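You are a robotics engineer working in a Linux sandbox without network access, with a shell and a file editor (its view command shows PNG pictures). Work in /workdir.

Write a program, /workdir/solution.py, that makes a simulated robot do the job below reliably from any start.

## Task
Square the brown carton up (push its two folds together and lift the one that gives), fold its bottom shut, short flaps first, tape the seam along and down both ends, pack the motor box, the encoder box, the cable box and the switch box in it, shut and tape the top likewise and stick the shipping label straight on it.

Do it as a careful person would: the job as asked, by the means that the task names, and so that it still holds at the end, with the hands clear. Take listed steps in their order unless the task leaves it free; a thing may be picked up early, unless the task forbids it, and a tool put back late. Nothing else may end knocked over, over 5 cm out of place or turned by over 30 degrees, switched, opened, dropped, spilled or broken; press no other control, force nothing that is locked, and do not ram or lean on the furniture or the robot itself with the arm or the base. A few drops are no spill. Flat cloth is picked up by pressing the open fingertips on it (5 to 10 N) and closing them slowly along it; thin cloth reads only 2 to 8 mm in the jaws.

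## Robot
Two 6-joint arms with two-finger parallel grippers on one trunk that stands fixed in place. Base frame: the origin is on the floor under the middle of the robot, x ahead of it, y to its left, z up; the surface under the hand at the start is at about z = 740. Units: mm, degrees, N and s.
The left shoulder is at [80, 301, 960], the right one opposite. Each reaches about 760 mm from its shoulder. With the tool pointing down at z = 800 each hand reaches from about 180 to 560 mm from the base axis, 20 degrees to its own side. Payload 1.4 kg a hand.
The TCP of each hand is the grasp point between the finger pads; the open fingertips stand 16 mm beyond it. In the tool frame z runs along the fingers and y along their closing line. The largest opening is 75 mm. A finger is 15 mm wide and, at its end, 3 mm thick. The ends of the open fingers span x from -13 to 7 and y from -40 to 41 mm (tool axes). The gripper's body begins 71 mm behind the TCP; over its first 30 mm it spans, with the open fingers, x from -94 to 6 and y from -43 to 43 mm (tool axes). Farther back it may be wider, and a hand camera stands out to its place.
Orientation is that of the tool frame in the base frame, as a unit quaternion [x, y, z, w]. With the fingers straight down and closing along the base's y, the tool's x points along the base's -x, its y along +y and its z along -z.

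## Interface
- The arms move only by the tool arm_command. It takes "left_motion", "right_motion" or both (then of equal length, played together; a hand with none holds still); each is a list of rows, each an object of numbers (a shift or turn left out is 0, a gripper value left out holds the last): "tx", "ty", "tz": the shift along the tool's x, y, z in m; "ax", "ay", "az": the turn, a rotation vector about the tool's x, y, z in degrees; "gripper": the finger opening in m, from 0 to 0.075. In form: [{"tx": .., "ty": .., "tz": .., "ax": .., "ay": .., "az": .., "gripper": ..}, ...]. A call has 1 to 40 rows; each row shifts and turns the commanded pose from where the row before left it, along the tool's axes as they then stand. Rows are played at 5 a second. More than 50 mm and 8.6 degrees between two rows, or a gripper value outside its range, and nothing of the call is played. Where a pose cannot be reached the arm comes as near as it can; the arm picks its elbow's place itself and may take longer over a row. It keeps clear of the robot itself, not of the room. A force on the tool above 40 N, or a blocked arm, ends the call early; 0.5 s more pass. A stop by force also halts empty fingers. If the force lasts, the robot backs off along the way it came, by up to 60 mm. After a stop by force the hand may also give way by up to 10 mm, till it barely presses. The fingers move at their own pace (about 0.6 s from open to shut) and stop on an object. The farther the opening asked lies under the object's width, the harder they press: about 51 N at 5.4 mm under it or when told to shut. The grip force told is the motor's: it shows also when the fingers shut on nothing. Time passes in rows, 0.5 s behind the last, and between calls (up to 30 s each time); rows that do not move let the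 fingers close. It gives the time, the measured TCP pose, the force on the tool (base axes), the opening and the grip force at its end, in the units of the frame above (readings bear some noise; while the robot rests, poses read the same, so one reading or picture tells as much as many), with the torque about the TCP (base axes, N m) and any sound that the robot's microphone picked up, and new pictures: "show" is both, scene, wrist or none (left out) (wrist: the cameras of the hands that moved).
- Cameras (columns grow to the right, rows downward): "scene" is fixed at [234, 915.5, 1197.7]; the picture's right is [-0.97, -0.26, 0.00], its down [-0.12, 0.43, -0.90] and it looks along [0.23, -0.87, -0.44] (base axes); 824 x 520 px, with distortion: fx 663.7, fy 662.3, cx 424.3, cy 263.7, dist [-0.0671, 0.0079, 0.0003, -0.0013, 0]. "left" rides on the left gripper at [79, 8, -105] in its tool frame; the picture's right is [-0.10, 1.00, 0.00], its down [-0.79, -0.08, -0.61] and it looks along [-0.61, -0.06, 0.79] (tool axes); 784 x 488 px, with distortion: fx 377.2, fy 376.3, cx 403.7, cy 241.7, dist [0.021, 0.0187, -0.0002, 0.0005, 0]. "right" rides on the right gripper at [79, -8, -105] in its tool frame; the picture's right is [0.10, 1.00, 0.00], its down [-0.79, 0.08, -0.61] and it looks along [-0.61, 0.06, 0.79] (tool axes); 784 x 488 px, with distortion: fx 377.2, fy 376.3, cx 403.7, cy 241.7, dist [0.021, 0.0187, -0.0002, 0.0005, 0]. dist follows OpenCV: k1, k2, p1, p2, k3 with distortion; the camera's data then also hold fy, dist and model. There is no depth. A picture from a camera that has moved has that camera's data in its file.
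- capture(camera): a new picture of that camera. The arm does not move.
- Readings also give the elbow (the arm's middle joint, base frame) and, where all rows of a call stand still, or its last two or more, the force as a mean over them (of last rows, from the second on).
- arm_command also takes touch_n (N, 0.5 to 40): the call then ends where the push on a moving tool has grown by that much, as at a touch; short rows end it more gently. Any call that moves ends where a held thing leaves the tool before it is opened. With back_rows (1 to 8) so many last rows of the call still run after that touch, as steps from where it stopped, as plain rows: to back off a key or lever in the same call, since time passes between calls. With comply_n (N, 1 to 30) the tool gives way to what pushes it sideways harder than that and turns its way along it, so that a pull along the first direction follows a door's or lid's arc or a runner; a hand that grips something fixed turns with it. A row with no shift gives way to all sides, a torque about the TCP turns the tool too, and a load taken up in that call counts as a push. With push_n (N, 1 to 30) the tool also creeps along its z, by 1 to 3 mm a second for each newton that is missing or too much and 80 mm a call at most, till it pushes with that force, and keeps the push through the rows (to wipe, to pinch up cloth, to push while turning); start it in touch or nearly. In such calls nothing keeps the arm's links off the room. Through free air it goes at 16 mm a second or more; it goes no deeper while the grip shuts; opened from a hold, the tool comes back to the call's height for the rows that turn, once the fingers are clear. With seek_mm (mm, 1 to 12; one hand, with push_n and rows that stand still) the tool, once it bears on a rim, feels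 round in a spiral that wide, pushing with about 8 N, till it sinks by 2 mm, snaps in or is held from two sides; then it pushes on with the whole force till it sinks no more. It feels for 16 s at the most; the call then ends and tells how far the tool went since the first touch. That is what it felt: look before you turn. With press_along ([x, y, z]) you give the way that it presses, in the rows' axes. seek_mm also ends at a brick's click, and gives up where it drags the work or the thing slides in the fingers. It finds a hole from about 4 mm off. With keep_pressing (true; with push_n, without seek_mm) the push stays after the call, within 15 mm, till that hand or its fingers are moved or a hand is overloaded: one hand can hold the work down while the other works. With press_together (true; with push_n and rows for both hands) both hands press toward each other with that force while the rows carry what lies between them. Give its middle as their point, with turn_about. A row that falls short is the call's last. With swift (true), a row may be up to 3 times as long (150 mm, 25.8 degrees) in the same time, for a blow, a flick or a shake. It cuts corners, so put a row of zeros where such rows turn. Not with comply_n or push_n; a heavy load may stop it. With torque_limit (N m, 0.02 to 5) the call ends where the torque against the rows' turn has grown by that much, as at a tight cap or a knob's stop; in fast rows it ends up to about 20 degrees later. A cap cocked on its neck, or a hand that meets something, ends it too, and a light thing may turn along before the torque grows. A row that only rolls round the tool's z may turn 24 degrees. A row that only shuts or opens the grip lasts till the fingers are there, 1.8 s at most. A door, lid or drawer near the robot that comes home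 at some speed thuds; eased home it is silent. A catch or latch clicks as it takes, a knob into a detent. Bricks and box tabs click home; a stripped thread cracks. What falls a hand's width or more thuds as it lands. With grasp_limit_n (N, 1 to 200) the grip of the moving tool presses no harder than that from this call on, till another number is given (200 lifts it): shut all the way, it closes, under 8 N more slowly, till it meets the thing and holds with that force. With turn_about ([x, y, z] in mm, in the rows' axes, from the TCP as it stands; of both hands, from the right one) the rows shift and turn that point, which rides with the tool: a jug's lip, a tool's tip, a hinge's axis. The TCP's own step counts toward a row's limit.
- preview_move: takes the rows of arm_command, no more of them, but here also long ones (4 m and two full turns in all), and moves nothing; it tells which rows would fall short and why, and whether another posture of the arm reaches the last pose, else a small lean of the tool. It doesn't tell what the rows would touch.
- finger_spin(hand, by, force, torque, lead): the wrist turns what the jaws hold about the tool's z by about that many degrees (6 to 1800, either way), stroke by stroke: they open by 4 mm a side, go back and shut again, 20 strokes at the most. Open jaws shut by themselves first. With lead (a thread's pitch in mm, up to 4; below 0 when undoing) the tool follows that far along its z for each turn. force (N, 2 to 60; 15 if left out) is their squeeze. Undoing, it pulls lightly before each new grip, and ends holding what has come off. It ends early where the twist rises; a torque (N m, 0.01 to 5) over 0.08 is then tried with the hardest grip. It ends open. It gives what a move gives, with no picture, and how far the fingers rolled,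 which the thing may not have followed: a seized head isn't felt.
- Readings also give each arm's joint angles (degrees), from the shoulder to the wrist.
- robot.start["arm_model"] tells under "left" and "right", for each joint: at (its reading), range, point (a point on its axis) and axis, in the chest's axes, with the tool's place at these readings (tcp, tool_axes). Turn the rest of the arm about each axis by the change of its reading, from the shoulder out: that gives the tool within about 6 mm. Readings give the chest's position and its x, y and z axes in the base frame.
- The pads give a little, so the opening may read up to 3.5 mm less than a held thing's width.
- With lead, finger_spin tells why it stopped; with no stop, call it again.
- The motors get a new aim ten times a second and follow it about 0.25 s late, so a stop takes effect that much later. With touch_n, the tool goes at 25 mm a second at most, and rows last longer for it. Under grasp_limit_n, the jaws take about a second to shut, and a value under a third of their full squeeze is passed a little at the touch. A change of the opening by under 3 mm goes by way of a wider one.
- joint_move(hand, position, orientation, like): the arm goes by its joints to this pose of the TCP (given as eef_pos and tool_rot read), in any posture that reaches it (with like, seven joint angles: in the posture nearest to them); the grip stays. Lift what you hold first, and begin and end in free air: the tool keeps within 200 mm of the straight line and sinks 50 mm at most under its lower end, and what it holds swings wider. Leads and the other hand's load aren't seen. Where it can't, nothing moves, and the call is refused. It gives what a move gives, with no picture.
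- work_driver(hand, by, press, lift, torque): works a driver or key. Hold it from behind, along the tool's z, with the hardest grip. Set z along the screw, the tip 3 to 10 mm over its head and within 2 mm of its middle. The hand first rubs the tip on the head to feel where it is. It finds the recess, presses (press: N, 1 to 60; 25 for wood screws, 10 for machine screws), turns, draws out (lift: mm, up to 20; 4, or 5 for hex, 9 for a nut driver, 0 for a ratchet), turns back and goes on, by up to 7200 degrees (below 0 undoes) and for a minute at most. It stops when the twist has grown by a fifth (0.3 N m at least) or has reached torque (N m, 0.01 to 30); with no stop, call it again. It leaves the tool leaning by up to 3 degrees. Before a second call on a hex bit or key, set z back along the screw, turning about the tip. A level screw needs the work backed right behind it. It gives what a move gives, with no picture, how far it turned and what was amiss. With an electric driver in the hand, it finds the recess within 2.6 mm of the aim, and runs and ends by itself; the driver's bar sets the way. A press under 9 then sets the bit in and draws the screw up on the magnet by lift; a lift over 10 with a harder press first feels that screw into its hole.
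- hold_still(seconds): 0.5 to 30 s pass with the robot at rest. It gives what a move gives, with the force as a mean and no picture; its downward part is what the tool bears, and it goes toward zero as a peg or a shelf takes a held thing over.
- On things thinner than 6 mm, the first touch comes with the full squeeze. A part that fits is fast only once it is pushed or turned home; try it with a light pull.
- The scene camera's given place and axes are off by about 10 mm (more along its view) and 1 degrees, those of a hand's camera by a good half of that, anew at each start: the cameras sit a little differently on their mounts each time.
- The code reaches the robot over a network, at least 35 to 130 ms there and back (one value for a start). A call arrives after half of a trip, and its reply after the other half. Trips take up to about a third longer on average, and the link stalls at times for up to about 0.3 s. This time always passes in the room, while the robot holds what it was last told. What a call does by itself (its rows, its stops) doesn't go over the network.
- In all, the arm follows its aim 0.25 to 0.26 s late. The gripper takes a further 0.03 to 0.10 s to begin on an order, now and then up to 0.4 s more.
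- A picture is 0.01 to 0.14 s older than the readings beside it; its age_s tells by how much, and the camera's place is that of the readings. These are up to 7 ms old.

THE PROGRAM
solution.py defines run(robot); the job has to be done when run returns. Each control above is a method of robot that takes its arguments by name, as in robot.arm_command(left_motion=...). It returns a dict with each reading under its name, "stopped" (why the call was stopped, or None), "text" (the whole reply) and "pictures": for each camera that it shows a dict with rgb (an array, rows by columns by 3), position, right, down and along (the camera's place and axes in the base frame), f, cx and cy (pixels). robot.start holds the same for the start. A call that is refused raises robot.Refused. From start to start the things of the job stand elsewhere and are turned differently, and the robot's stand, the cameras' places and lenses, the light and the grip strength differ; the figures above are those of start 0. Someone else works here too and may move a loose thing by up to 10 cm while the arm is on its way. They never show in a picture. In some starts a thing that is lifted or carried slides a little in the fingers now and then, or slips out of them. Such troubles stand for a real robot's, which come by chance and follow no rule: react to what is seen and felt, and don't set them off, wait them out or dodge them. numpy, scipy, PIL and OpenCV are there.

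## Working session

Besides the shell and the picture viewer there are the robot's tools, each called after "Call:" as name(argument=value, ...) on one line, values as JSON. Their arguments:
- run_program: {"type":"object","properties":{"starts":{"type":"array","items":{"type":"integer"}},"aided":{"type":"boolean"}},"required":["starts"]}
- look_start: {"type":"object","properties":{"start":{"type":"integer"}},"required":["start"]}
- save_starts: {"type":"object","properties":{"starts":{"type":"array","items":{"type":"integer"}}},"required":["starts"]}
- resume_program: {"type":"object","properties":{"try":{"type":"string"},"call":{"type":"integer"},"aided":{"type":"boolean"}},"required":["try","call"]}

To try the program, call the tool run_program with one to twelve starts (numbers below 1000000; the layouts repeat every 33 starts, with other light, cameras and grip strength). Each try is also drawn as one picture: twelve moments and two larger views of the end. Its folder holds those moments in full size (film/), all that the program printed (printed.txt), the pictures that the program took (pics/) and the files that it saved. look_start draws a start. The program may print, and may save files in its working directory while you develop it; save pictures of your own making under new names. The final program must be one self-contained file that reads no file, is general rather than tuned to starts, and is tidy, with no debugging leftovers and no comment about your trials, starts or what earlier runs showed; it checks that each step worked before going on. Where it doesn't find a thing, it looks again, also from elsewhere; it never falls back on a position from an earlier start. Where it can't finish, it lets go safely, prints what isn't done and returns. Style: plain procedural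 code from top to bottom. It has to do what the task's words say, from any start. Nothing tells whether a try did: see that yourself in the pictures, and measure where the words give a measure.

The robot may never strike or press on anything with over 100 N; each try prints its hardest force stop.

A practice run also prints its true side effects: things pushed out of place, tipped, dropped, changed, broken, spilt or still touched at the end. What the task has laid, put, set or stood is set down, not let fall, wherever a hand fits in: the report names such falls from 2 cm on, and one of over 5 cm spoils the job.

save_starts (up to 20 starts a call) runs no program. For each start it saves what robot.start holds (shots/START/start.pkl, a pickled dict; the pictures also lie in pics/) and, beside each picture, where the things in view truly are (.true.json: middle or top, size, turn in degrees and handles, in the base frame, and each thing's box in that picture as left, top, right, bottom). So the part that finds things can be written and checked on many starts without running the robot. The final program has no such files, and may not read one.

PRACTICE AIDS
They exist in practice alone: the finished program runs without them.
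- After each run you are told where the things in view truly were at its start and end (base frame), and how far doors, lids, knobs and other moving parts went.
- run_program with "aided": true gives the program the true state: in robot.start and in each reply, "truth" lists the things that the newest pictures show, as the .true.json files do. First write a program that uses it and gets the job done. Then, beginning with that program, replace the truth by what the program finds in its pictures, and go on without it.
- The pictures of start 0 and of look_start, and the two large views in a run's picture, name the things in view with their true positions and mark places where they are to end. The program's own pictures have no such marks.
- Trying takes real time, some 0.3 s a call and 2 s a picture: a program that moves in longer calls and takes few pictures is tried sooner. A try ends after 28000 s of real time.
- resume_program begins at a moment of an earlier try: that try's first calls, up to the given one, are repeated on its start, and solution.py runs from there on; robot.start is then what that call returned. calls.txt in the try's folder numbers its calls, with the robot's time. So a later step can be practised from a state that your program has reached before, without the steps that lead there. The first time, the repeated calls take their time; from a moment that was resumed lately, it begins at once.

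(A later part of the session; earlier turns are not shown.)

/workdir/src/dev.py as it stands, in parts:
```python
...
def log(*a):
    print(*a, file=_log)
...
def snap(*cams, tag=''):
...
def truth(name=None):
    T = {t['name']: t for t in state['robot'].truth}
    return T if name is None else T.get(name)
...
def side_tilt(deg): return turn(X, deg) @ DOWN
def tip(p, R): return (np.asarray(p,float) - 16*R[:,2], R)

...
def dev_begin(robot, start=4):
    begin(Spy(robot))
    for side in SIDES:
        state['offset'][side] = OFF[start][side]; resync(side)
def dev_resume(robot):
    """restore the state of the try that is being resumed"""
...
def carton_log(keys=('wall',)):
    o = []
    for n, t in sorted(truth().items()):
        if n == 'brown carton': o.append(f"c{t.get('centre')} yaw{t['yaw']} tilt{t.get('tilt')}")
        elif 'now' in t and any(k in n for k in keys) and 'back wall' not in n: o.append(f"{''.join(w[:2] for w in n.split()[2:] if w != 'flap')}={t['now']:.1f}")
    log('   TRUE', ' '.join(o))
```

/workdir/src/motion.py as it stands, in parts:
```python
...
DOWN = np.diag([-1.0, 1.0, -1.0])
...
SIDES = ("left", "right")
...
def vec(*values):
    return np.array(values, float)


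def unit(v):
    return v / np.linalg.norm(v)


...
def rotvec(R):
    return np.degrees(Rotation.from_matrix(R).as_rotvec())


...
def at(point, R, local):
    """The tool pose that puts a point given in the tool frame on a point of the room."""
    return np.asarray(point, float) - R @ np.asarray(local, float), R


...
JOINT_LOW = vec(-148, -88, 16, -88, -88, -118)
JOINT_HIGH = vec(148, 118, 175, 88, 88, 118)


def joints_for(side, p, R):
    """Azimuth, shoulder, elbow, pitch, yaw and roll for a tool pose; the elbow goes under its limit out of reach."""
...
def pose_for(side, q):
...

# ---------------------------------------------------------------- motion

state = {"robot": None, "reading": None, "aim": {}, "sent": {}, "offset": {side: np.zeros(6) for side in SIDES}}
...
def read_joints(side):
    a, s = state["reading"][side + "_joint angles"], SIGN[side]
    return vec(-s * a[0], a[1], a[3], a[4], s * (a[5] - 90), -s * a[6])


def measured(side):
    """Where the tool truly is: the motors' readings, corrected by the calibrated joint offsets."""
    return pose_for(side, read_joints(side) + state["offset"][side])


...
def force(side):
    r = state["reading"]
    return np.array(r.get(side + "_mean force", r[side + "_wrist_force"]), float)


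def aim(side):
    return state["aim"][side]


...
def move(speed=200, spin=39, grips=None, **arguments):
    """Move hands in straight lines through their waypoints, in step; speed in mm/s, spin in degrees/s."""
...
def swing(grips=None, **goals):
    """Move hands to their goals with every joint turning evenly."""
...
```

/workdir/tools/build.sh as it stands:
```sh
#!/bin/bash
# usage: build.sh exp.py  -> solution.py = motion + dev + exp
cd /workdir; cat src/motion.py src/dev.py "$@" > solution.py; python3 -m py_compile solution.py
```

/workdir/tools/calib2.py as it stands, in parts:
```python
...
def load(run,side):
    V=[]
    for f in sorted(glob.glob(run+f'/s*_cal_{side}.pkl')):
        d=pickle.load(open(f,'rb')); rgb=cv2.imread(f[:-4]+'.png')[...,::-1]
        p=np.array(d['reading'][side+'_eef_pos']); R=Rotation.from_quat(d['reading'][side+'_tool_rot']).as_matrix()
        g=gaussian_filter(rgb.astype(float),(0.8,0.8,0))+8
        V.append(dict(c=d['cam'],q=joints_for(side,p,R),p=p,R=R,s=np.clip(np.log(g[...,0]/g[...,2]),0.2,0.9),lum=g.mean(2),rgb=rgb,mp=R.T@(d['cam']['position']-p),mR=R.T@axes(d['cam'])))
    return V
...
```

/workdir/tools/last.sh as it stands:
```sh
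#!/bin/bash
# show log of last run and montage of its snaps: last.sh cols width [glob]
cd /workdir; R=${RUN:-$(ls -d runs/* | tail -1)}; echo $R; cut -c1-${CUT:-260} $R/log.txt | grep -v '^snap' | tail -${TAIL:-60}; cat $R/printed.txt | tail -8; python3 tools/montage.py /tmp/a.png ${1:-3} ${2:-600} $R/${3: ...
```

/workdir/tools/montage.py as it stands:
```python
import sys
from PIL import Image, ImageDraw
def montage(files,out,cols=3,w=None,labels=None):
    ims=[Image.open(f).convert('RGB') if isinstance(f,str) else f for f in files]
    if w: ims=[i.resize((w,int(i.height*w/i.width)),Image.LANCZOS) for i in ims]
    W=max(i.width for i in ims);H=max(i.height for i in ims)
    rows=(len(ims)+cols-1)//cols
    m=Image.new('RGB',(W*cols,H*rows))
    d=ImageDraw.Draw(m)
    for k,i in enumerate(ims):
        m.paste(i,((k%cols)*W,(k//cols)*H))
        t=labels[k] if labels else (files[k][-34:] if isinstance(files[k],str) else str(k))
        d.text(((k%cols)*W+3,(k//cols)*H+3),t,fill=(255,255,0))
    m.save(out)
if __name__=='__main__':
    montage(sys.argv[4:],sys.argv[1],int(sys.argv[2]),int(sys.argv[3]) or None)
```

```bash
cd /workdir; tools/last.sh 2 784 's*[lr]*t'
```

```text
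runs/016_start4
#1 t=2.7 rt=5  L[419.4 244.2 845.2] e[-0.6  2.2  1.4] F[-2.7 -1.   0.6] w0.0 R[ 417.  -167.5  860. ] e[-0.   2.6  3.9] F[ 2.3 -0.3  0.2] w75.1 
#2 t=3.9 rt=6  L[420.4 244.4 766.4] e[0.4 2.4 2.6] F[0.  0.3 1.8] w0.0 R[ 418.1 -166.8  777.9] e[ 1.1 -0.7  1.8] F[0.2 0.1 0.9] w75.1 
#3 t=5.2 rt=9  L[420.  243.  752.2] e[0.  1.  5.4] F[-1.5  0.8  3. ] w0.0 R[ 418.1 -166.8  764.4] e[ 1.1 -0.7  7.3] F[-0.6 -1.3  4.2] w74.9 
#4 t=6.6 rt=12  R[ 415.3 -166.5  773.7] e[-1.7 -0.4 -2.4] F[ 0.5 -0.1 -2. ] w75.1 
#5 t=7.3 rt=13  R[ 415.  -166.7  773.1] e[-2.  -0.6 -3.2] F[ 0.  -0.3 -0.3] w75.1 
#6 t=8.1 rt=14  R[ 415.1 -167.3  773.7] e[-1.9 -1.2 -3.4] F[0.4 0.6 0.1] w75.1 
#7 t=9.6 rt=16  L[422.3 235.6 752.1] e[2.3 9.6 4.2] F[-1.7  3.8  3.7] w0.0 R[ 414.7 -148.9  775.9] e[-2.3 -6.8 -1.5] F[-2.3 -2.2 -0.7] w75.1 
#9 t=11.1 rt=21  L[423.2 226.8 752.2] e[3.2 9.8 4.3] F[1.2 3.3 3.1] w0.0 R[ 415.9 -136.3  795.9] e[-1.1 -4.7 -5.2] F[ 2.  -0.1 -1. ] w75.1 
   TRUE c[430.0, 99.0, 742.0] yaw-90.0 tilt0 lewa=2.0 riwa=2.0
#11 t=12.2 rt=25  L[424.4 222.  752.5] e[ 4.4 13.   4.7] F[1.4 3.5 3.5] w0.0 R[ 416.7 -123.6  799.9] e[-0.3 -3.  -3.2] F[-0.7 -0.1 -0.7] w75.1 
   TRUE c[430.0, 95.0, 742.0] yaw-89.0 tilt0 lewa=2.0 riwa=2.0
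#13 t=13.2 rt=28  L[424.7 209.1 752.6] e[4.7 8.1 4.8] F[-0.5  0.8  1.7] w0.0 R[ 417.8 -113.4  804.4] e[ 0.8 -3.8 -0.7] F[-1.8  0.  -0.4] w75.1 
   TRUE c[429.0, 80.0, 742.0] yaw-89.0 tilt0 lewa=2.0 riwa=2.0
#15 t=14.3 rt=30  L[425.2 205.  752.6] e[ 5.2 12.   4.8] F[4.3 4.4 2.2] w0.0 R[ 419.2 -101.7  807.5] e[ 2.2 -3.1  0.4] F[-1.7 -0.2  0.3] w75.1 
   TRUE c[429.0, 78.0, 742.0] yaw-89.0 tilt0 lewa=2.0 riwa=2.0
#17 t=15.3 rt=33  L[426.5 196.8 752.6] e[ 6.5 11.8  4.7] F[1.  3.3 4.6] w0.0 R[416.8 -90.4 809.8] e[-0.2 -2.8  0.6] F[-1.4 -0.1 -0.5] w75.1 
   TRUE c[429.0, 70.0, 742.0] yaw-89.0 tilt0 lewa=2.0 riwa=2.0
#19 t=16.4 rt=37  L[426.  183.8 753.2] e[6.  6.8 5.4] F[0.4 1.  0.6] w0.0 R[417.8 -76.7 813.8] e[ 0.8 -0.1  2.7] F[-2.4 -1.3 -0.4] w75.1 
   TRUE c[429.0, 56.0, 742.0] yaw-88.0 tilt0 lewa=2.0 riwa=2.0
#21 t=17.4 rt=40  L[425.8 178.8 752.5] e[5.8 9.8 4.7] F[3.3 3.7 2.9] w0.0 R[417.2 -64.8 815.8] e[0.2 0.8 2.7] F[ 1.4 -0.1  0.3] w75.1 
   TRUE c[430.0, 52.0, 742.0] yaw-89.0 tilt0 lewa=2.0 riwa=2.0
```

```bash
cd /workdir; cat > exp/e7.py <<'E'
def run(robot):
    dev_resume(robot)
    RL, RR = side_tilt(-30), side_tilt(22)
    x = 420; FT=(-3,-37.5,13)
    for s,z in ((30,753),(40,760),(40,772),(50,778),(60,782),(70,786),(80,790)):
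        move(left=tip((x,229-s*.8,736),RL), right=at((x,-189+s*1.1,z),RR,FT), speed=40)
        snap('scene',tag=f's{s}'); carton_log()
        if (truth('brown carton left wall') or truth('brown carton right wall') or {'now':2})['now']>10: break
    snap('left','right')
E
tools/build.sh exp/e7.py
```

```text
(no output)
```

Call:
resume_program(try="016_start4", call=8, aided=true)

```text
start 4: the program ran to its end; ended at 17 s after 16 calls; force stops 0; side effects: spares carton is still touched; picture: runs/017_start4/film.png
truly, at the start (base frame, mm): brown carton middle [430.0, 105.0, 742.0], turned -90.0 degrees; motor box middle [492.0, 329.0, 760.0], turned -51.0 degrees; brown carton inside top [385.0, 105.0, 828.0], turned -90.0 degrees; encoder box middle [512.0, 459.0, 757.0], turned -89.0 degrees; cable box middle [634.0, 184.0, 754.0], turned -118.0 degrees; switch box middle [625.0, 440.0, 755.0], turned 146.0 degrees; shipping label middle [625.0, -335.0, 815.0], turned -90.0 degrees; tennis ball middle [360.0, 500.0, 777.0], turned -90.0 degrees; brown carton back bottom flap middle [336.0, -65.0, 752.0], turned to 0.0 degrees (shut 90.0, open 0.0); brown carton right bottom flap middle [340.0, -100.0, 745.0], turned to -0.0 degrees (shut 90.0, open 0.0); white dish middle [360.0, 500.0, 751.0], turned -90.0 degrees; brown carton back wall middle [430.0, -65.0, 752.0], turned to 178.0 degrees (shut 90.0, open 0.0); brown carton front bottom flap middle [336.0, 105.0, 742.0], turned to 0.0 degrees (shut 90.0, open 0.0); brown carton right wall middle [430.0, -100.0, 745.0], turned to 2.0 degrees (shut 90.0, open 0.0); blue shorts middle [26.0, 643.0, 766.0], its own corners (two of the hem, then the upper outer ends) [[76.0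, 628.0, 741.0], [-6.0, 598.0, 741.0], [-17.0, 655.0, 761.0], [-9.0, 674.0, 741.0]], the middle of its top edge [-56.0, 623.0, 759.0], 28% lying open; brown carton left bottom flap middle [340.0, 140.0, 749.0], turned to 0.0 degrees (shut 90.0, open 0.0)
truly, at the end (base frame, mm): brown carton middle [430.0, 51.0, 742.0], turned -89.0 degrees; motor box middle [492.0, 329.0, 760.0], turned -51.0 degrees; brown carton inside top [385.0, 50.0, 828.0], turned -89.0 degrees; encoder box middle [512.0, 459.0, 757.0], turned -89.0 degrees; cable box middle [634.0, 184.0, 754.0], turned -118.0 degrees; switch box middle [625.0, 440.0, 755.0], turned 146.0 degrees; shipping label middle [625.0, -335.0, 815.0], turned -90.0 degrees; brown carton back wall middle [434.0, -118.0, 752.0], turned to 178.0 degrees (shut 90.0, open 0.0); brown carton left wall middle [429.0, 86.0, 749.0], turned to 2.0 degrees (shut 90.0, open 0.0); brown carton back bottom flap middle [340.0, -121.0, 752.0], turned to 0.0 degrees (shut 90.0, open 0.0); brown carton right wall middle [434.0, -154.0, 745.0], turned to 2.0 degrees (shut 90.0, open 0.0); brown carton left bottom flap middle [339.0, 84.0, 749.0], turned to 0.0 degrees (shut 90.0, open 0.0); brown carton right bottom flap middle [344.0, -156.0, 745.0], turned to -0.0 degrees (shut 90.0, open 0.0); brown carton left top flap middle [519.0, 89.0, 749.0], turned to 0.0 degrees (shut 90.0, open 0.0); brown carton back top flap middle [527.0, -116.0, 752.0], turned to 0.0 degrees (shut 90.0, open 0.0); brown carton front bottom flap middle [336.0, 49.0, 742.0], turned to 0.0 degrees (shut 90.0, open 0.0)
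truly, parts that move: brown carton back bottom flap turns from 90 (shut) to 0 (open) degrees: 0 at the start, 0 to 0 on the way, 0 at the end; brown carton right bottom flap turns from 90 (shut) to 0 (open) degrees: -0 at the start, -0 to -0 on the way, -0 at the end; brown carton back wall turns from 90 (shut) to 0 (open) degrees: 178 at the start, 178 to 178 on the way, 178 at the end; brown carton front bottom flap turns from 90 (shut) to 0 (open) degrees: 0 at the start, 0 to 0 on the way, 0 at the end; brown carton right wall turns from 90 (shut) to 0 (open) degrees: 2 at the start, 2 to 2 on the way, 2 at the end; brown carton left bottom flap turns from 90 (shut) to 0 (open) degrees: 0 at the start, 0 to 0 on the way, 0 at the end; brown carton left wall turns from 90 (shut) to 0 (open) degrees: 2 at the start, 2 to 2 on the way, 2 at the end; brown carton left top flap turns from 90 (shut) to 0 (open) degrees: 0 at the start, 0 to 0 on the way, 0 at the end
```

```bash
cd /workdir; tools/last.sh 2 784 's*[lr]*t'
```

```text
runs/017_start4
resumed /workdir/runs/016_start4/states.pkl 7
#8 t=10.9 rt=3  L[422.4 234.2 752.4] e[ 2.4 21.2  2.6] F[-0.3  7.3  5.2] w0.0 R[ 415.9 -146.6  774.7] e[ -1.1 -20.5  -4.4] F[-4.  -5.1 -0.6] w75.1 
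   TRUE c[430.0, 108.0, 742.0] yaw-90.0 tilt0 lewa=2.0 riwa=2.0
#10 t=12.0 rt=7  L[423.8 211.3 752.5] e[3.8 6.3 2.7] F[-0.2  0.6  0.3] w0.0 R[ 414.6 -119.9  782.5] e[-2.4 -4.8 -3.6] F[ 0.5  1.2 -0.7] w75.1 
   TRUE c[431.0, 83.0, 742.0] yaw-90.0 tilt0 lewa=2.0 riwa=2.0
#12 t=13.0 rt=11  L[423.8 211.  752.7] e[3.8 6.  2.8] F[-0.1  0.6  0.9] w0.0 R[ 415.9 -119.   793.6] e[-1.1 -3.9 -4.5] F[-0.4  0.2 -1.2] w75.1 
   TRUE c[430.0, 83.0, 742.0] yaw-90.0 tilt0 lewa=2.0 riwa=2.0
#14 t=14.1 rt=15  L[423.5 208.5 752.3] e[ 3.5 11.5  2.4] F[1.2 2.2 2.3] w0.0 R[ 416.9 -108.3  799.4] e[-0.1 -4.2 -4.7] F[ 0.  -1.  -1.3] w75.1 
   TRUE c[430.0, 81.0, 742.0] yaw-89.0 tilt0 lewa=2.0 riwa=2.0
#16 t=15.1 rt=18  L[423.3 195.2 753. ] e[3.3 6.2 3.1] F[-0.9  1.   0.1] w0.0 R[417.3 -97.5 804.3] e[ 0.3 -4.4 -3.8] F[-1.2 -1.1 -0.9] w75.1 
   TRUE c[430.0, 68.0, 742.0] yaw-89.0 tilt0 lewa=2.0 riwa=2.0
#18 t=16.1 rt=22  L[424.  188.5 752.7] e[4.  7.5 2.8] F[0.4 2.6 2.6] w0.0 R[417.7 -84.8 810.4] e[ 0.7 -2.7 -1.7] F[ 0.9  0.2 -2. ] w75.1 
   TRUE c[430.0, 61.0, 742.0] yaw-89.0 tilt0 lewa=2.0 riwa=2.0
#20 t=17.2 rt=26  L[423.4 179.2 752.8] e[3.4 6.2 2.9] F[ 0.3  0.9 -0.2] w0.0 R[416.8 -72.4 815.5] e[-0.2 -1.3 -0.6] F[-1.4 -1.1 -0.7] w75.1 
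   TRUE c[430.0, 51.0, 742.0] yaw-89.0 tilt0 lewa=2.0 riwa=2.0
```

```bash
cd /workdir; cat > tools/stiff.py <<'E'
import sys,glob,pickle,re
exec(open('src/motion.py').read())
np.set_printoptions(precision=2,suppress=True,linewidth=200)
def jac(side,q):
    p,R=pose_for(side,q); J=np.zeros((6,6))
    for i in range(6):
        d=np.zeros(6); d[i]=1e-3
        p2,R2=pose_for(side,q+d)
        J[:3,i]=(p2-p)/1000/np.radians(1e-3); J[3:,i]=rotvec(R2@R.T)/1e-3
    return J
D=[]
for run in ('013_start4','014_start4','015_start4','016_start4'):
    S={}
    with open(f'runs/{run}/states.pkl','rb') as fh:
        while True:
            try: e=pickle.load(fh)
            except EOFError: break
            S[round(e[1],1)]=e
    for f in sorted(glob.glob(f'runs/{run}/s*_scene.pkl')):
        r=pickle.load(open(f,'rb'))['reading']; state['reading']=r
        e=S[round(r['time'],1)]
        for side in SIDES:
            q=read_joints(side); qc=joints_for(side,*e[4]['sent'][side])
            tau=jac(side,q).T@np.r_[r[side+'_wrist_force'],r[side+'_moment']]
            D.append(np.r_[q-qc,tau])
            if run.startswith('015'): print(side,q-qc,tau)
D=np.array(D)
for i in range(6):
    a=np.radians(D[:,i]); t=D[:,6+i]; k=(a@t)/(a@a); print(i,k,np.std(t-k*a),np.abs(D[:,i]).max())
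E
python3 tools/stiff.py
```

```text
left [ 1.88 -0.66 -0.63  1.98  1.6   1.28] [ 2.42 -1.74 -0.78  0.2   0.64  0.22]
right [-1.02  0.41  0.55  0.61 -2.44 -0.87] [-0.89 -0.04 -0.11 -0.1  -0.39 -0.11]
left [ 2.68 -0.99 -0.89  3.15  3.59  1.94] [ 2.85 -2.23 -0.64  0.54  0.71  0.26]
right [-1.79 -0.2   0.82  1.89 -5.02 -1.65] [-2.11  0.49  0.88  0.49 -1.02 -0.3 ]
left [ 3.01 -1.4  -0.87  3.69  5.36  2.25] [ 4.18 -2.52 -1.73 -0.13  1.24  0.41]
right [-2.3   0.15  0.71  2.94 -6.86 -2.23] [-3.14  0.81  1.71  1.07 -1.49 -0.44]
left [ 3.64 -1.65 -0.69  4.11  6.42  2.55] [ 4.95 -2.89 -1.34  0.34  1.57  0.47]
right [-2.8   0.25  0.7   4.12 -8.49 -2.79] [-3.22  1.2   2.58  1.65 -1.68 -0.54]
left [ 3.87 -2.02 -0.66  4.8   8.47  3.05] [ 4.95 -3.3  -1.54  0.38  1.63  0.52]
right [ -3.16   0.48   1.09   4.94 -10.41  -3.22] [-4.1   1.88  3.06  1.74 -2.06 -0.69]
left [ 4.39 -2.12 -0.77  5.56  9.61  3.34] [ 6.22 -3.24 -0.88  0.91  2.21  0.72]
right [ -3.6    0.17   1.6    5.79 -12.22  -3.52] [-4.76  0.91  1.97  1.28 -2.32 -0.63]
left [ 4.91 -2.25 -0.93  6.38 10.83  4.03] [ 6.32 -3.7  -0.72  1.24  2.15  0.72]
right [ -4.52   0.19   1.22   7.78 -12.53  -4.59] [-6.06  0.81  2.91  2.09 -2.28 -0.83]
0 71.94006636044067 0.39339420121081065 4.91345132240016
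1 84.25475035711902 0.5883623822422754 2.248052341692798
2 70.15451315665658 0.8183708175578608 1.6004463414264194
3 11.969057396811188 0.4747183358149716 7.779463502716766
4 11.257064239030479 0.14488550333055697 12.53056795537871
5 10.315335709669732 0.04826885666805685 4.589641820404257
```

```bash
cd /workdir; python3 - <<'E'
s=open('src/motion.py').read()
s=s.replace('''JOINT_HIGH = vec(148, 118, 175, 88, 88, 118)
''','''JOINT_HIGH = vec(148, 118, 175, 88, 88, 118)
JOINT_STIFFNESS = vec(80, 80, 80, 10, 10, 10)  # N m per radian
''')
s=s.replace('''# ---------------------------------------------------------------- motion
''','''def pressing(side, pose, push, local=(0, 0, 13)):
    """The pose to ask of the soft arm so that it stands at this pose while a point of the tool pushes with a force."""
    q = joints_for(side, *pose)
    places = [p + R @ local for p, R in (pose_for(side, q + step) for step in np.r_[np.zeros((1, 6)), 0.01 * np.eye(6)])]
    torques = (np.array(places[1:]) - places[0]) @ push / 1000 / np.radians(0.01)
    return pose_for(side, q + np.degrees(torques / JOINT_STIFFNESS))


# ---------------------------------------------------------------- motion
''')
open('src/motion.py','w').write(s)
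E
cat > exp/e7.py <<'E'
def run(robot):
    dev_begin(robot)
    RL, RR = side_tilt(-28), side_tilt(5)
    x = 420; T=(0,0,13)
    swing(left=at((x,236,830),RL,T), right=at((x,-200,830),RR,T), grips={'left':0,'right':0})
    move(left=at((x,236,750),RL,T), right=at((x,-200,750),RR,T))
    move(left=at((x,236,736),RL,T), right=at((x,-200,736),RR,T), speed=30)
    for f,z in ((3,738),(6,738),(6,756),(9,756),(12,756),(15,756),(18,756),(21,756),(24,756),(27,756),(30,756)):
        move(left=pressing('left',at((x,228,739),RL,T),vec(0,-f,-1)), right=pressing('right',at((x,-191,z),RR,T),vec(0,f,0.5)), speed=40)
        log(f, [rotvec(measured(s)[1]@DOWN.T) for s in SIDES])
        if f>6:
            snap('scene',tag=f's{f}'); carton_log()
            if (truth('brown carton left wall') or truth('brown carton right wall') or {'now':2})['now']>10: break
    snap('left','right')
E
tools/build.sh exp/e7.py
```

```text
(no output)
```

Call:
run_program(starts=[4], aided=true)

```text
start 4: the program ran to its end; ended at 17 s after 24 calls; force stops 0; side effects: spares carton is still touched; spares carton right is still touched; spares carton back is still touched; picture: runs/018_start4/film.png
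truly, at the start (base frame, mm): brown carton middle [430.0, 105.0, 742.0], turned -90.0 degrees; motor box middle [492.0, 329.0, 760.0], turned -51.0 degrees; brown carton inside top [385.0, 105.0, 828.0], turned -90.0 degrees; encoder box middle [512.0, 459.0, 757.0], turned -89.0 degrees; cable box middle [634.0, 184.0, 754.0], turned -118.0 degrees; switch box middle [625.0, 440.0, 755.0], turned 146.0 degrees; shipping label middle [625.0, -335.0, 815.0], turned -90.0 degrees; tennis ball middle [360.0, 500.0, 777.0], turned -90.0 degrees; brown carton back bottom flap middle [336.0, -65.0, 752.0], turned to 0.0 degrees (shut 90.0, open 0.0); brown carton right bottom flap middle [340.0, -100.0, 745.0], turned to -0.0 degrees (shut 90.0, open 0.0); white dish middle [360.0, 500.0, 751.0], turned -90.0 degrees; brown carton back wall middle [430.0, -65.0, 752.0], turned to 178.0 degrees (shut 90.0, open 0.0); brown carton front bottom flap middle [336.0, 105.0, 742.0], turned to 0.0 degrees (shut 90.0, open 0.0); brown carton right wall middle [430.0, -100.0, 745.0], turned to 2.0 degrees (shut 90.0, open 0.0); blue shorts middle [26.0, 643.0, 766.0], its own corners (two of the hem, then the upper outer ends) [[76.0, 628.0, 741.0], [-6.0, 598.0, 741.0], [-17.0, 655.0, 761.0], [-9.0, 674.0, 741.0]], the middle of its top edge [-56.0, 623.0, 759.0], 28% lying open; brown carton left bottom flap middle [340.0, 140.0, 749.0], turned to 0.0 degrees (shut 90.0, open 0.0)
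truly, at the end (base frame, mm): brown carton middle [430.0, 104.0, 742.0], turned -90.0 degrees; motor box middle [492.0, 329.0, 760.0], turned -51.0 degrees; brown carton inside top [385.0, 104.0, 828.0], turned -90.0 degrees; cable box middle [634.0, 184.0, 754.0], turned -118.0 degrees; switch box middle [625.0, 440.0, 755.0], turned 146.0 degrees; shipping label middle [625.0, -335.0, 815.0], turned -90.0 degrees; brown carton right wall middle [430.0, -101.0, 755.0], turned to 9.0 degrees (shut 90.0, open 0.0); brown carton left wall middle [430.0, 140.0, 759.0], turned to 9.0 degrees (shut 90.0, open 0.0); brown carton right bottom flap middle [340.0, -101.0, 755.0], turned to -0.0 degrees (shut 90.0, open 0.0); brown carton left bottom flap middle [340.0, 140.0, 759.0], turned to 0.0 degrees (shut 90.0, open 0.0); brown carton back wall middle [430.0, -64.0, 772.0], turned to 171.0 degrees (shut 90.0, open 0.0); brown carton left top flap middle [520.0, 140.0, 759.0], turned to 0.0 degrees (shut 90.0, open 0.0); brown carton right top flap middle [520.0, -101.0, 755.0], turned to -0.0 degrees (shut 90.0, open 0.0); brown carton back bottom flap middle [336.0, -64.0, 772.0], turned to 0.0 degrees (shut 90.0, open 0.0); brown carton front bottom flap middle [336.0, 104.0, 742.0], turned to 0.0 degrees (shut 90.0, open 0.0); red tape gun middle [394.0, -356.0, 769.0], turned 10.0 degrees
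truly, parts that move: brown carton back bottom flap turns from 90 (shut) to 0 (open) degrees: 0 at the start, 0 to 0 on the way, 0 at the end; brown carton right bottom flap turns from 90 (shut) to 0 (open) degrees: -0 at the start, -0 to -0 on the way, -0 at the end; brown carton back wall turns from 90 (shut) to 0 (open) degrees: 178 at the start, 171 to 178 on the way, 171 at the end; brown carton front bottom flap turns from 90 (shut) to 0 (open) degrees: 0 at the start, 0 to 0 on the way, 0 at the end; brown carton right wall turns from 90 (shut) to 0 (open) degrees: 2 at the start, 2 to 9 on the way, 9 at the end; brown carton left bottom flap turns from 90 (shut) to 0 (open) degrees: 0 at the start, 0 to 0 on the way, 0 at the end; brown carton left wall turns from 90 (shut) to 0 (open) degrees: 2 at the start, 2 to 9 on the way, 9 at the end; brown carton left top flap turns from 90 (shut) to 0 (open) degrees: 0 at the start, 0 to 0 on the way, 0 at the end
```

```bash
cd /workdir; tools/last.sh 2 784 's*[lr]*t'
```

```text
runs/018_start4
#1 t=2.6 rt=4  L[418.9 243.  842.8] e[-1.1  0.9  1.3] F[2.8 0.7 0. ] w0.0 R[ 420.3 -199.   847.3] e[0.3 2.2 4.4] F[-3.  -1.   0.5] w0.0 
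#2 t=3.6 rt=6  L[419.4 244.2 763.2] e[-0.6  2.1  1.8] F[ 1.  -0.3  1.5] w0.0 R[ 419.7 -199.   766.1] e[-0.3  2.1  3.2] F[0.7 0.2 2.5] w0.0 
#3 t=4.7 rt=8  L[418.3 243.5 752.2] e[-1.7  1.4  4.7] F[-2.3 -0.3  1.8] w0.0 R[ 420.7 -200.3  753.1] e[0.7 0.8 4.2] F[-3.  -0.9  0.2] w0.0 
#4 t=6.1 rt=10  L[419.1 232.  752.3] e[1.1 8.9 0.4] F[1.7 2.  1.7] w0.0 R[ 420.4 -186.4  754.8] e[-2.  -9.7  0.6] F[ 2.3 -2.3 -0.9] w0.0 
3 [array([-29.1,  -0.1,  -0.3]), array([ 7. , -0.1,  0. ])]
#5 t=7.0 rt=14  L[418.7 231.3 752.8] e[ 2.3 20.2 -3.5] F[-2.3  4.7  1.3] w0.0 R[ 419.7 -185.6  754.2] e[ -4.3 -23.9  -2.8] F[-0.1 -5.5 -0.7] w0.0 
6 [array([-29.3,   0.1,  -0.1]), array([7.1, 0. , 0.1])]
#6 t=8.2 rt=17  L[419.  230.6 752.7] e[ 2.6 19.6 -3.5] F[-1.3  5.3  1.4] w0.0 R[ 418.9 -185.7  767. ] e[ -4.8 -23.9  -8. ] F[-3.2 -6.1  0.7] w0.0 
6 [array([-29.3,   0. ,  -0.1]), array([ 7.1,  0.1, -0. ])]
#7 t=9.2 rt=19  L[418.5 230.  752.9] e[ 4.  30.7 -8. ] F[-3.4  8.2  0.6] w0.0 R[ 420.  -184.5  770.6] e[ -4.9 -37.6  -7.8] F[ 0.9 -9.  -1.6] w0.0 
9 [array([-29.5,   0.2,   0.1]), array([7.2, 0.1, 0.1])]
   TRUE c[430.0, 104.0, 746.0] yaw-90.0 tilt2 lewa=2.0 riwa=2.0
#9 t=10.2 rt=23  L[418.  229.3 753. ] e[  5.6  41.5 -13. ] F[-2.  10.3  0.8] w0.0 R[ 419.8 -183.2  770.8] e[ -5.8 -51.1 -11.5] F[ -1.4 -12.7   0.4] w0.0 
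12 [array([-29.5,   0.4,   0. ]), array([7.3, 0.3, 0.1])]
   TRUE c[430.0, 104.0, 747.0] yaw-90.0 tilt2 lewa=2.0 riwa=2.0
#11 t=11.2 rt=27  L[419.1 228.2 753.7] e[  8.8  51.6 -17.6] F[ 0.  15.3  0.7] w0.0 R[ 419.5 -182.2  770.3] e[ -6.2 -64.7 -16.6] F[ -0.5 -14.9   1. ] w0.0 
15 [array([-29.7,   0.1,  -0. ]), array([7.5, 0.1, 0.1])]
   TRUE c[430.0, 104.0, 746.0] yaw-90.0 tilt2 lewa=2.0 riwa=2.0
#13 t=12.3 rt=30  L[419.3 227.2 753.8] e[ 11.5  61.5 -23.3] F[ 0.5 17.3 -0.4] w0.0 R[ 419.2 -181.4  770.4] e[ -6.3 -78.2 -21.6] F[  3.  -16.4   0.3] w0.0 
18 [array([-29.8,   0.1,  -0.1]), array([7.8, 0.1, 0. ])]
   TRUE c[430.0, 104.0, 742.0] yaw-90.0 tilt0 lewa=7.1 riwa=7.1
#15 t=13.5 rt=35  L[418.1 226.8 754. ] e[ 12.9  71.6 -29.1] F[-4.3 16.9  2.2] w0.0 R[ 419.6 -181.   771.2] e[ -5.2 -91.9 -26.5] F[ -0.3 -19.3   0.1] w0.0 
21 [array([-30. ,   0.4,  -0.1]), array([7.9, 0.1, 0. ])]
   TRUE c[430.0, 104.0, 742.0] yaw-90.0 tilt0 lewa=7.3 riwa=7.3
#17 t=14.7 rt=38  L[418.  225.7 754.1] e[ 15.5  80.7 -35.3] F[-3.6 20.6  1.8] w0.0 R[ 418.9 -179.9  771.6] e[  -4.6 -104.5  -32.3] F[  2.  -21.6   1.2] w0.0 
24 [array([-30.2,   0.5,  -0.2]), array([8.1, 0.2, 0.1])]
   TRUE c[430.0, 104.0, 742.0] yaw-90.0 tilt0 lewa=7.5 riwa=7.5
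#19 t=15.7 rt=42  L[418.6 224.8 754.7] e[ 19.   89.5 -41.2] F[-0.6 24.6  0.8] w0.0 R[ 418.3 -178.6  774.2] e[  -3.5 -116.7  -36.3] F[  2.3 -24.1   1.7] w0.0 
27 [array([-30.3,   0.4,  -0.3]), array([ 8.3, -0. ,  0. ])]
   TRUE c[430.0, 104.0, 742.0] yaw-90.0 tilt0 lewa=8.2 riwa=8.3
#21 t=17.0 rt=46  L[417.8 224.8 754.9] e[ 21.2  98.9 -47.9] F[-0.3 26.  -1. ] w0.0 R[ 419.3 -177.9  775.9] e[  -0.3 -129.   -41.8] F[ -6.  -27.8   2.4] w0.0 
30 [array([-30.3,   0.6,  -0.2]), array([8.5, 0.1, 0.2])]
   TRUE c[430.0, 104.0, 742.0] yaw-90.0 tilt0 lewa=9.0 riwa=9.0
```

```bash
cd /workdir; cat > exp/e8.py <<'E'
def run(robot):
    dev_resume(robot)
    RL, RR = side_tilt(-28), side_tilt(5)
    x = 420; T=(0,0,13)
    def both(th):
        t=np.radians(th); yc=104-100*np.clip((th-25)/65,0,1)
        f=max(2.5,min(18,18*(8/th)**1.3))
        fold=vec(x,yc-120-170*np.cos(t),744+170*np.sin(t)); left=vec(x,yc+120,744)
        d=unit(left-fold)
        k=np.clip((th-20)/40,0,1)
        return (pressing('left',at(left+vec(0,3+2*k,-5+7*k),side_tilt(-28),T),-f*d), pressing('right',at(fold+vec(0,-6,-9-6*k),side_tilt(5+10*k),T),f*d))
    last=7
    for ths in ((9,11,13,16,20,25),range(30,61,5),range(65,96,5)):
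        w=[both(a) for a in ths]
        move(left=[a for a,b in w],right=[b for a,b in w],speed=80)
        snap('scene',tag=f'a{ths[-1]}'); carton_log()
    p,R=aim('left')
    move(left=[(p+vec(0,25,10),R),(p+vec(0,45,210),R),at((x,4-120+80,945),R,T)],speed=150)
    snap('scene',tag='top'); carton_log()
E
tools/build.sh exp/e8.py
```

```text
(no output)
```

Call:
resume_program(try="018_start4", call=13, aided=true)

```text
start 4: the program ran to its end; ended at 22 s after 8 calls; force stops 0; side effects: spares carton is still touched; spares carton right is still touched; spares carton left is still touched; picture: runs/019_start4/film.png
truly, at the start (base frame, mm): brown carton middle [430.0, 105.0, 742.0], turned -90.0 degrees; motor box middle [492.0, 329.0, 760.0], turned -51.0 degrees; brown carton inside top [385.0, 105.0, 828.0], turned -90.0 degrees; encoder box middle [512.0, 459.0, 757.0], turned -89.0 degrees; cable box middle [634.0, 184.0, 754.0], turned -118.0 degrees; switch box middle [625.0, 440.0, 755.0], turned 146.0 degrees; shipping label middle [625.0, -335.0, 815.0], turned -90.0 degrees; tennis ball middle [360.0, 500.0, 777.0], turned -90.0 degrees; brown carton back bottom flap middle [336.0, -65.0, 752.0], turned to 0.0 degrees (shut 90.0, open 0.0); brown carton right bottom flap middle [340.0, -100.0, 745.0], turned to -0.0 degrees (shut 90.0, open 0.0); white dish middle [360.0, 500.0, 751.0], turned -90.0 degrees; brown carton back wall middle [430.0, -65.0, 752.0], turned to 178.0 degrees (shut 90.0, open 0.0); brown carton front bottom flap middle [336.0, 105.0, 742.0], turned to 0.0 degrees (shut 90.0, open 0.0); brown carton right wall middle [430.0, -100.0, 745.0], turned to 2.0 degrees (shut 90.0, open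 0.0); blue shorts middle [26.0, 643.0, 766.0], its own corners (two of the hem, then the upper outer ends) [[76.0, 628.0, 741.0], [-6.0, 598.0, 741.0], [-17.0, 655.0, 761.0], [-9.0, 674.0, 741.0]], the middle of its top edge [-56.0, 623.0, 759.0], 28% lying open; brown carton left bottom flap middle [340.0, 140.0, 749.0], turned to 0.0 degrees (shut 90.0, open 0.0)
truly, at the end (base frame, mm): brown carton middle [433.0, -45.0, 842.0], turned -93.0 degrees; motor box middle [492.0, 329.0, 760.0], turned -51.0 degrees; brown carton inside top [388.0, -117.0, 891.0], turned -93.0 degrees; encoder box middle [512.0, 459.0, 757.0], turned -89.0 degrees; cable box middle [634.0, 184.0, 754.0], turned -118.0 degrees; switch box middle [625.0, 440.0, 755.0], turned 146.0 degrees; shipping label middle [625.0, -335.0, 815.0], turned -90.0 degrees; brown carton left wall middle [437.0, 4.0, 1027.0], turned to 135.0 degrees (shut 90.0, open 0.0); brown carton right wall middle [431.0, -131.0, 826.0], turned to 135.0 degrees (shut 90.0, open 0.0); brown carton left bottom flap middle [347.0, 6.0, 1029.0], turned to 0.0 degrees (shut 90.0, open 0.0); brown carton right bottom flap middle [341.0, -130.0, 828.0], turned to -0.0 degrees (shut 90.0, open 0.0); brown carton back wall middle [436.0, -82.0, 1011.0], turned to 45.0 degrees (shut 90.0, open 0.0); brown carton left top flap middle [527.0, 3.0, 1025.0], turned to 0.0 degrees (shut 90.0, open 0.0); brown carton right top flap middle [521.0, -133.0, 824.0], turned to -0.0 degrees (shut 90.0, open 0.0); brown carton back bottom flap middle [342.0, -80.0, 1013.0], turned to -0.0 degrees (shut 90.0, open 0.0); brown carton front bottom flap middle [339.0, -44.0, 844.0], turned to 0.0 degrees (shut 90.0, open 0.0)
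truly, parts that move: brown carton back bottom flap turns from 90 (shut) to 0 (open) degrees: 0 at the start, 0 to 0 on the way, -0 at the end; brown carton right bottom flap turns from 90 (shut) to 0 (open) degrees: -0 at the start, -0 to -0 on the way, -0 at the end; brown carton back wall turns from 90 (shut) to 0 (open) degrees: 178 at the start, 45 to 178 on the way, 45 at the end; brown carton front bottom flap turns from 90 (shut) to 0 (open) degrees: 0 at the start, 0 to 0 on the way, 0 at the end; brown carton right wall turns from 90 (shut) to 0 (open) degrees: 2 at the start, 2 to 135 on the way, 135 at the end; brown carton left bottom flap turns from 90 (shut) to 0 (open) degrees: 0 at the start, 0 to 0 on the way, 0 at the end; brown carton left wall turns from 90 (shut) to 0 (open) degrees: 2 at the start, 2 to 135 on the way, 135 at the end; brown carton left top flap turns from 90 (shut) to 0 (open) degrees: 0 at the start, 0 to 0 on the way, 0 at the end
```

```bash
cd /workdir; tools/last.sh 2 600
```

```text
runs/019_start4
resumed /workdir/runs/018_start4/states.pkl 13
#14 t=14.3 rt=4  L[418.7 230.9 753.8] e[ 0.2 14.8 -5. ] F[-1.3  3.2  0. ] w0.0 R[ 421.1 -181.6  813.5] e[ -0.8 -23.8  -7.1] F[ 1.6 -3.9  0. ] w0.0 
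   TRUE c[430.0, 104.0, 756.0] yaw-90.0 tilt7 lewa=5.8 riwa=5.8
#16 t=16.4 rt=9  L[424.1 209.2 753.4] e[  3.5  38.6 -10.4] F[ 0.2 11.1  1.4] w0.0 R[ 417.4 -184.3  881.9] e[ -2.9 -29.7  -6.6] F[-0.3 -6.3  1.5] w0.0 
   TRUE c[431.0, 89.0, 776.0] yaw-91.0 tilt17 lewa=5.6 riwa=5.6
#18 t=18.4 rt=13  L[422.6 149.8 760.4] e[ 0.8 25.4 -5. ] F[-0.5  0.9 -0.6] w0.0 R[ 413.6 -126.4  907.9] e[ -6.9 -24.   -1. ] F[-2.3 -2.8  1.1] w0.0 
   TRUE c[427.0, 17.0, 746.0] yaw-92.0 tilt2 lewa=86.6 riwa=86.6
#20 t=22.1 rt=23  L[426.8  25.7 955.2] e[ 6.8 55.1 -1. ] F[-5.5 15.8  3.8] w0.0 
   TRUE c[433.0, -45.0, 842.0] yaw-93.0 tilt57 lewa=135.0 riwa=135.0
```

View /tmp/a.png

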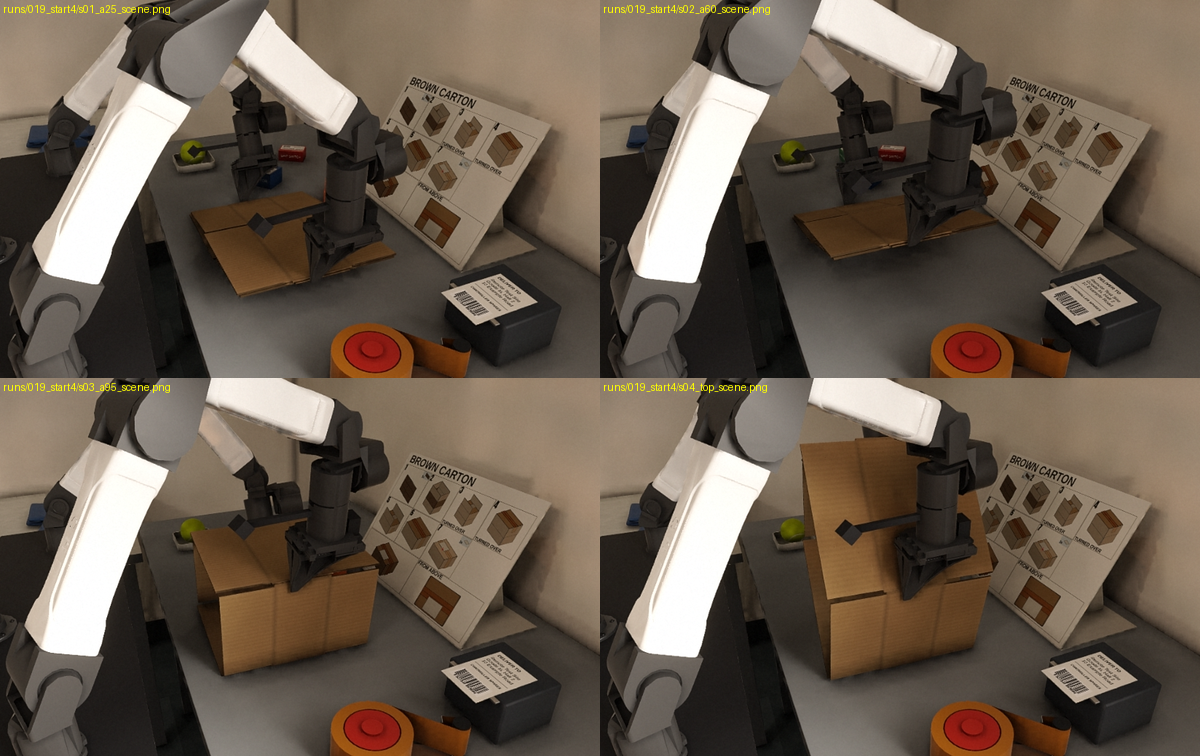

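```bash
cd /workdir; cat > exp/e9.py <<'E'
def run(robot):
    dev_resume(robot)
    p,R=aim('left')
    move(left=[(p+vec(0,120,0),R),(p+vec(0,200,-80),R),(p+vec(0,260,-90),R)],speed=100)
    snap('scene',tag='off'); carton_log()
    p,R=aim('right')
    move(right=[(p+vec(0,-120,0),R)],speed=60)
    snap('scene',tag='off'); carton_log()
    robot.hold_still(seconds=10)
    snap('scene',tag='off'); carton_log()
E
tools/build.sh exp/e9.py
```

```text
(no output)
```

Call:
resume_program(try="019_start4", call=21, aided=true)

```text
start 4: the program ran to its end; ended at 39 s after 6 calls; force stops 0; side effects: none; picture: runs/020_start4/film.png
truly, at the start (base frame, mm): brown carton middle [430.0, 105.0, 742.0], turned -90.0 degrees; motor box middle [492.0, 329.0, 760.0], turned -51.0 degrees; brown carton inside top [385.0, 105.0, 828.0], turned -90.0 degrees; encoder box middle [512.0, 459.0, 757.0], turned -89.0 degrees; cable box middle [634.0, 184.0, 754.0], turned -118.0 degrees; switch box middle [625.0, 440.0, 755.0], turned 146.0 degrees; shipping label middle [625.0, -335.0, 815.0], turned -90.0 degrees; tennis ball middle [360.0, 500.0, 777.0], turned -90.0 degrees; brown carton back bottom flap middle [336.0, -65.0, 752.0], turned to 0.0 degrees (shut 90.0, open 0.0); brown carton right bottom flap middle [340.0, -100.0, 745.0], turned to -0.0 degrees (shut 90.0, open 0.0); white dish middle [360.0, 500.0, 751.0], turned -90.0 degrees; brown carton back wall middle [430.0, -65.0, 752.0], turned to 178.0 degrees (shut 90.0, open 0.0); brown carton front bottom flap middle [336.0, 105.0, 742.0], turned to 0.0 degrees (shut 90.0, open 0.0); brown carton right wall middle [430.0, -100.0, 745.0], turned to 2.0 degrees (shut 90.0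, open 0.0); blue shorts middle [26.0, 643.0, 766.0], its own corners (two of the hem, then the upper outer ends) [[76.0, 628.0, 741.0], [-6.0, 598.0, 741.0], [-17.0, 655.0, 761.0], [-9.0, 674.0, 741.0]], the middle of its top edge [-56.0, 623.0, 759.0], 28% lying open; brown carton left bottom flap middle [340.0, 140.0, 749.0], turned to 0.0 degrees (shut 90.0, open 0.0)
truly, at the end (base frame, mm): brown carton middle [422.0, 67.0, 742.0], turned -88.0 degrees; motor box middle [492.0, 329.0, 760.0], turned -51.0 degrees; cable box middle [634.0, 184.0, 754.0], turned -118.0 degrees; shipping label middle [625.0, -335.0, 815.0], turned -90.0 degrees; brown carton left wall middle [420.0, 169.0, 827.0], turned to 76.9 degrees (shut 90.0, open 0.0); brown carton left bottom flap middle [330.0, 167.0, 827.0], turned to 0.0 degrees (shut 90.0, open 0.0); brown carton left top flap middle [509.0, 171.0, 827.0], turned to 0.0 degrees (shut 90.0, open 0.0); brown carton right wall middle [426.0, -74.0, 826.0], turned to 76.9 degrees (shut 90.0, open 0.0); brown carton right bottom flap middle [336.0, -77.0, 826.0], turned to -0.0 degrees (shut 90.0, open 0.0); red tape gun middle [394.0, -356.0, 769.0], turned 10.0 degrees; brown carton right top flap middle [516.0, -72.0, 826.0], turned to -0.0 degrees (shut 90.0, open 0.0); brown carton back wall middle [423.0, 28.0, 911.0], turned to 103.1 degrees (shut 90.0, open 0.0); brown carton back bottom flap middle [329.0, 26.0, 911.0], turned to 0.1 degrees (shut 90.0, open 0.0); brown carton back top flap middle [517.0, 31.0, 911.0], turned to 0.1 degrees (shut 90.0, open 0.0); brown carton front bottom flap middle [328.0, 64.0, 742.0], turned to -0.0 degrees (shut 90.0, open 0.0); tennis ball middle [360.0, 500.0, 777.0],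 turned -90.0 degrees
truly, parts that move: brown carton back bottom flap turns from 90 (shut) to 0 (open) degrees: 0 at the start, 0 to 0.1 on the way, 0.1 at the end; brown carton right bottom flap turns from 90 (shut) to 0 (open) degrees: -0 at the start, -0 to -0 on the way, -0 at the end; brown carton back wall turns from 90 (shut) to 0 (open) degrees: 178 at the start, 45 to 178 on the way, 103.1 at the end; brown carton front bottom flap turns from 90 (shut) to 0 (open) degrees: 0 at the start, 0 to 0 on the way, -0 at the end; brown carton right wall turns from 90 (shut) to 0 (open) degrees: 2 at the start, 2 to 135 on the way, 76.9 at the end; brown carton left bottom flap turns from 90 (shut) to 0 (open) degrees: 0 at the start, 0 to 0 on the way, 0 at the end; brown carton left wall turns from 90 (shut) to 0 (open) degrees: 7.1 at the start, 5.6 to 135 on the way, 76.9 at the end; brown carton left top flap turns from 90 (shut) to 0 (open) degrees: 0 at the start, 0 to 0 on the way, 0 at the end
```

```bash
cd /workdir; tools/last.sh 3 500
```

```text
runs/020_start4
resumed /workdir/runs/019_start4/states.pkl 20
#21 t=25.9 rt=9  L[419.5 229.2 867.4] e[-0.5 -1.4  1.2] F[-2.3 -1.  -0.3] w0.0 
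   TRUE c[422.0, 67.0, 742.0] yaw-88.0 tilt0 lewa=77.2 riwa=77.2
#23 t=28.6 rt=13  R[ 420.2 -221.5  906.3] e[-0.2  0.9 -2.6] F[1.1 0.5 0. ] w0.0 
   TRUE c[422.0, 67.0, 742.0] yaw-88.0 tilt0 lewa=76.9 riwa=76.9
   TRUE c[422.0, 67.0, 742.0] yaw-88.0 tilt0 lewa=76.9 riwa=76.9
```

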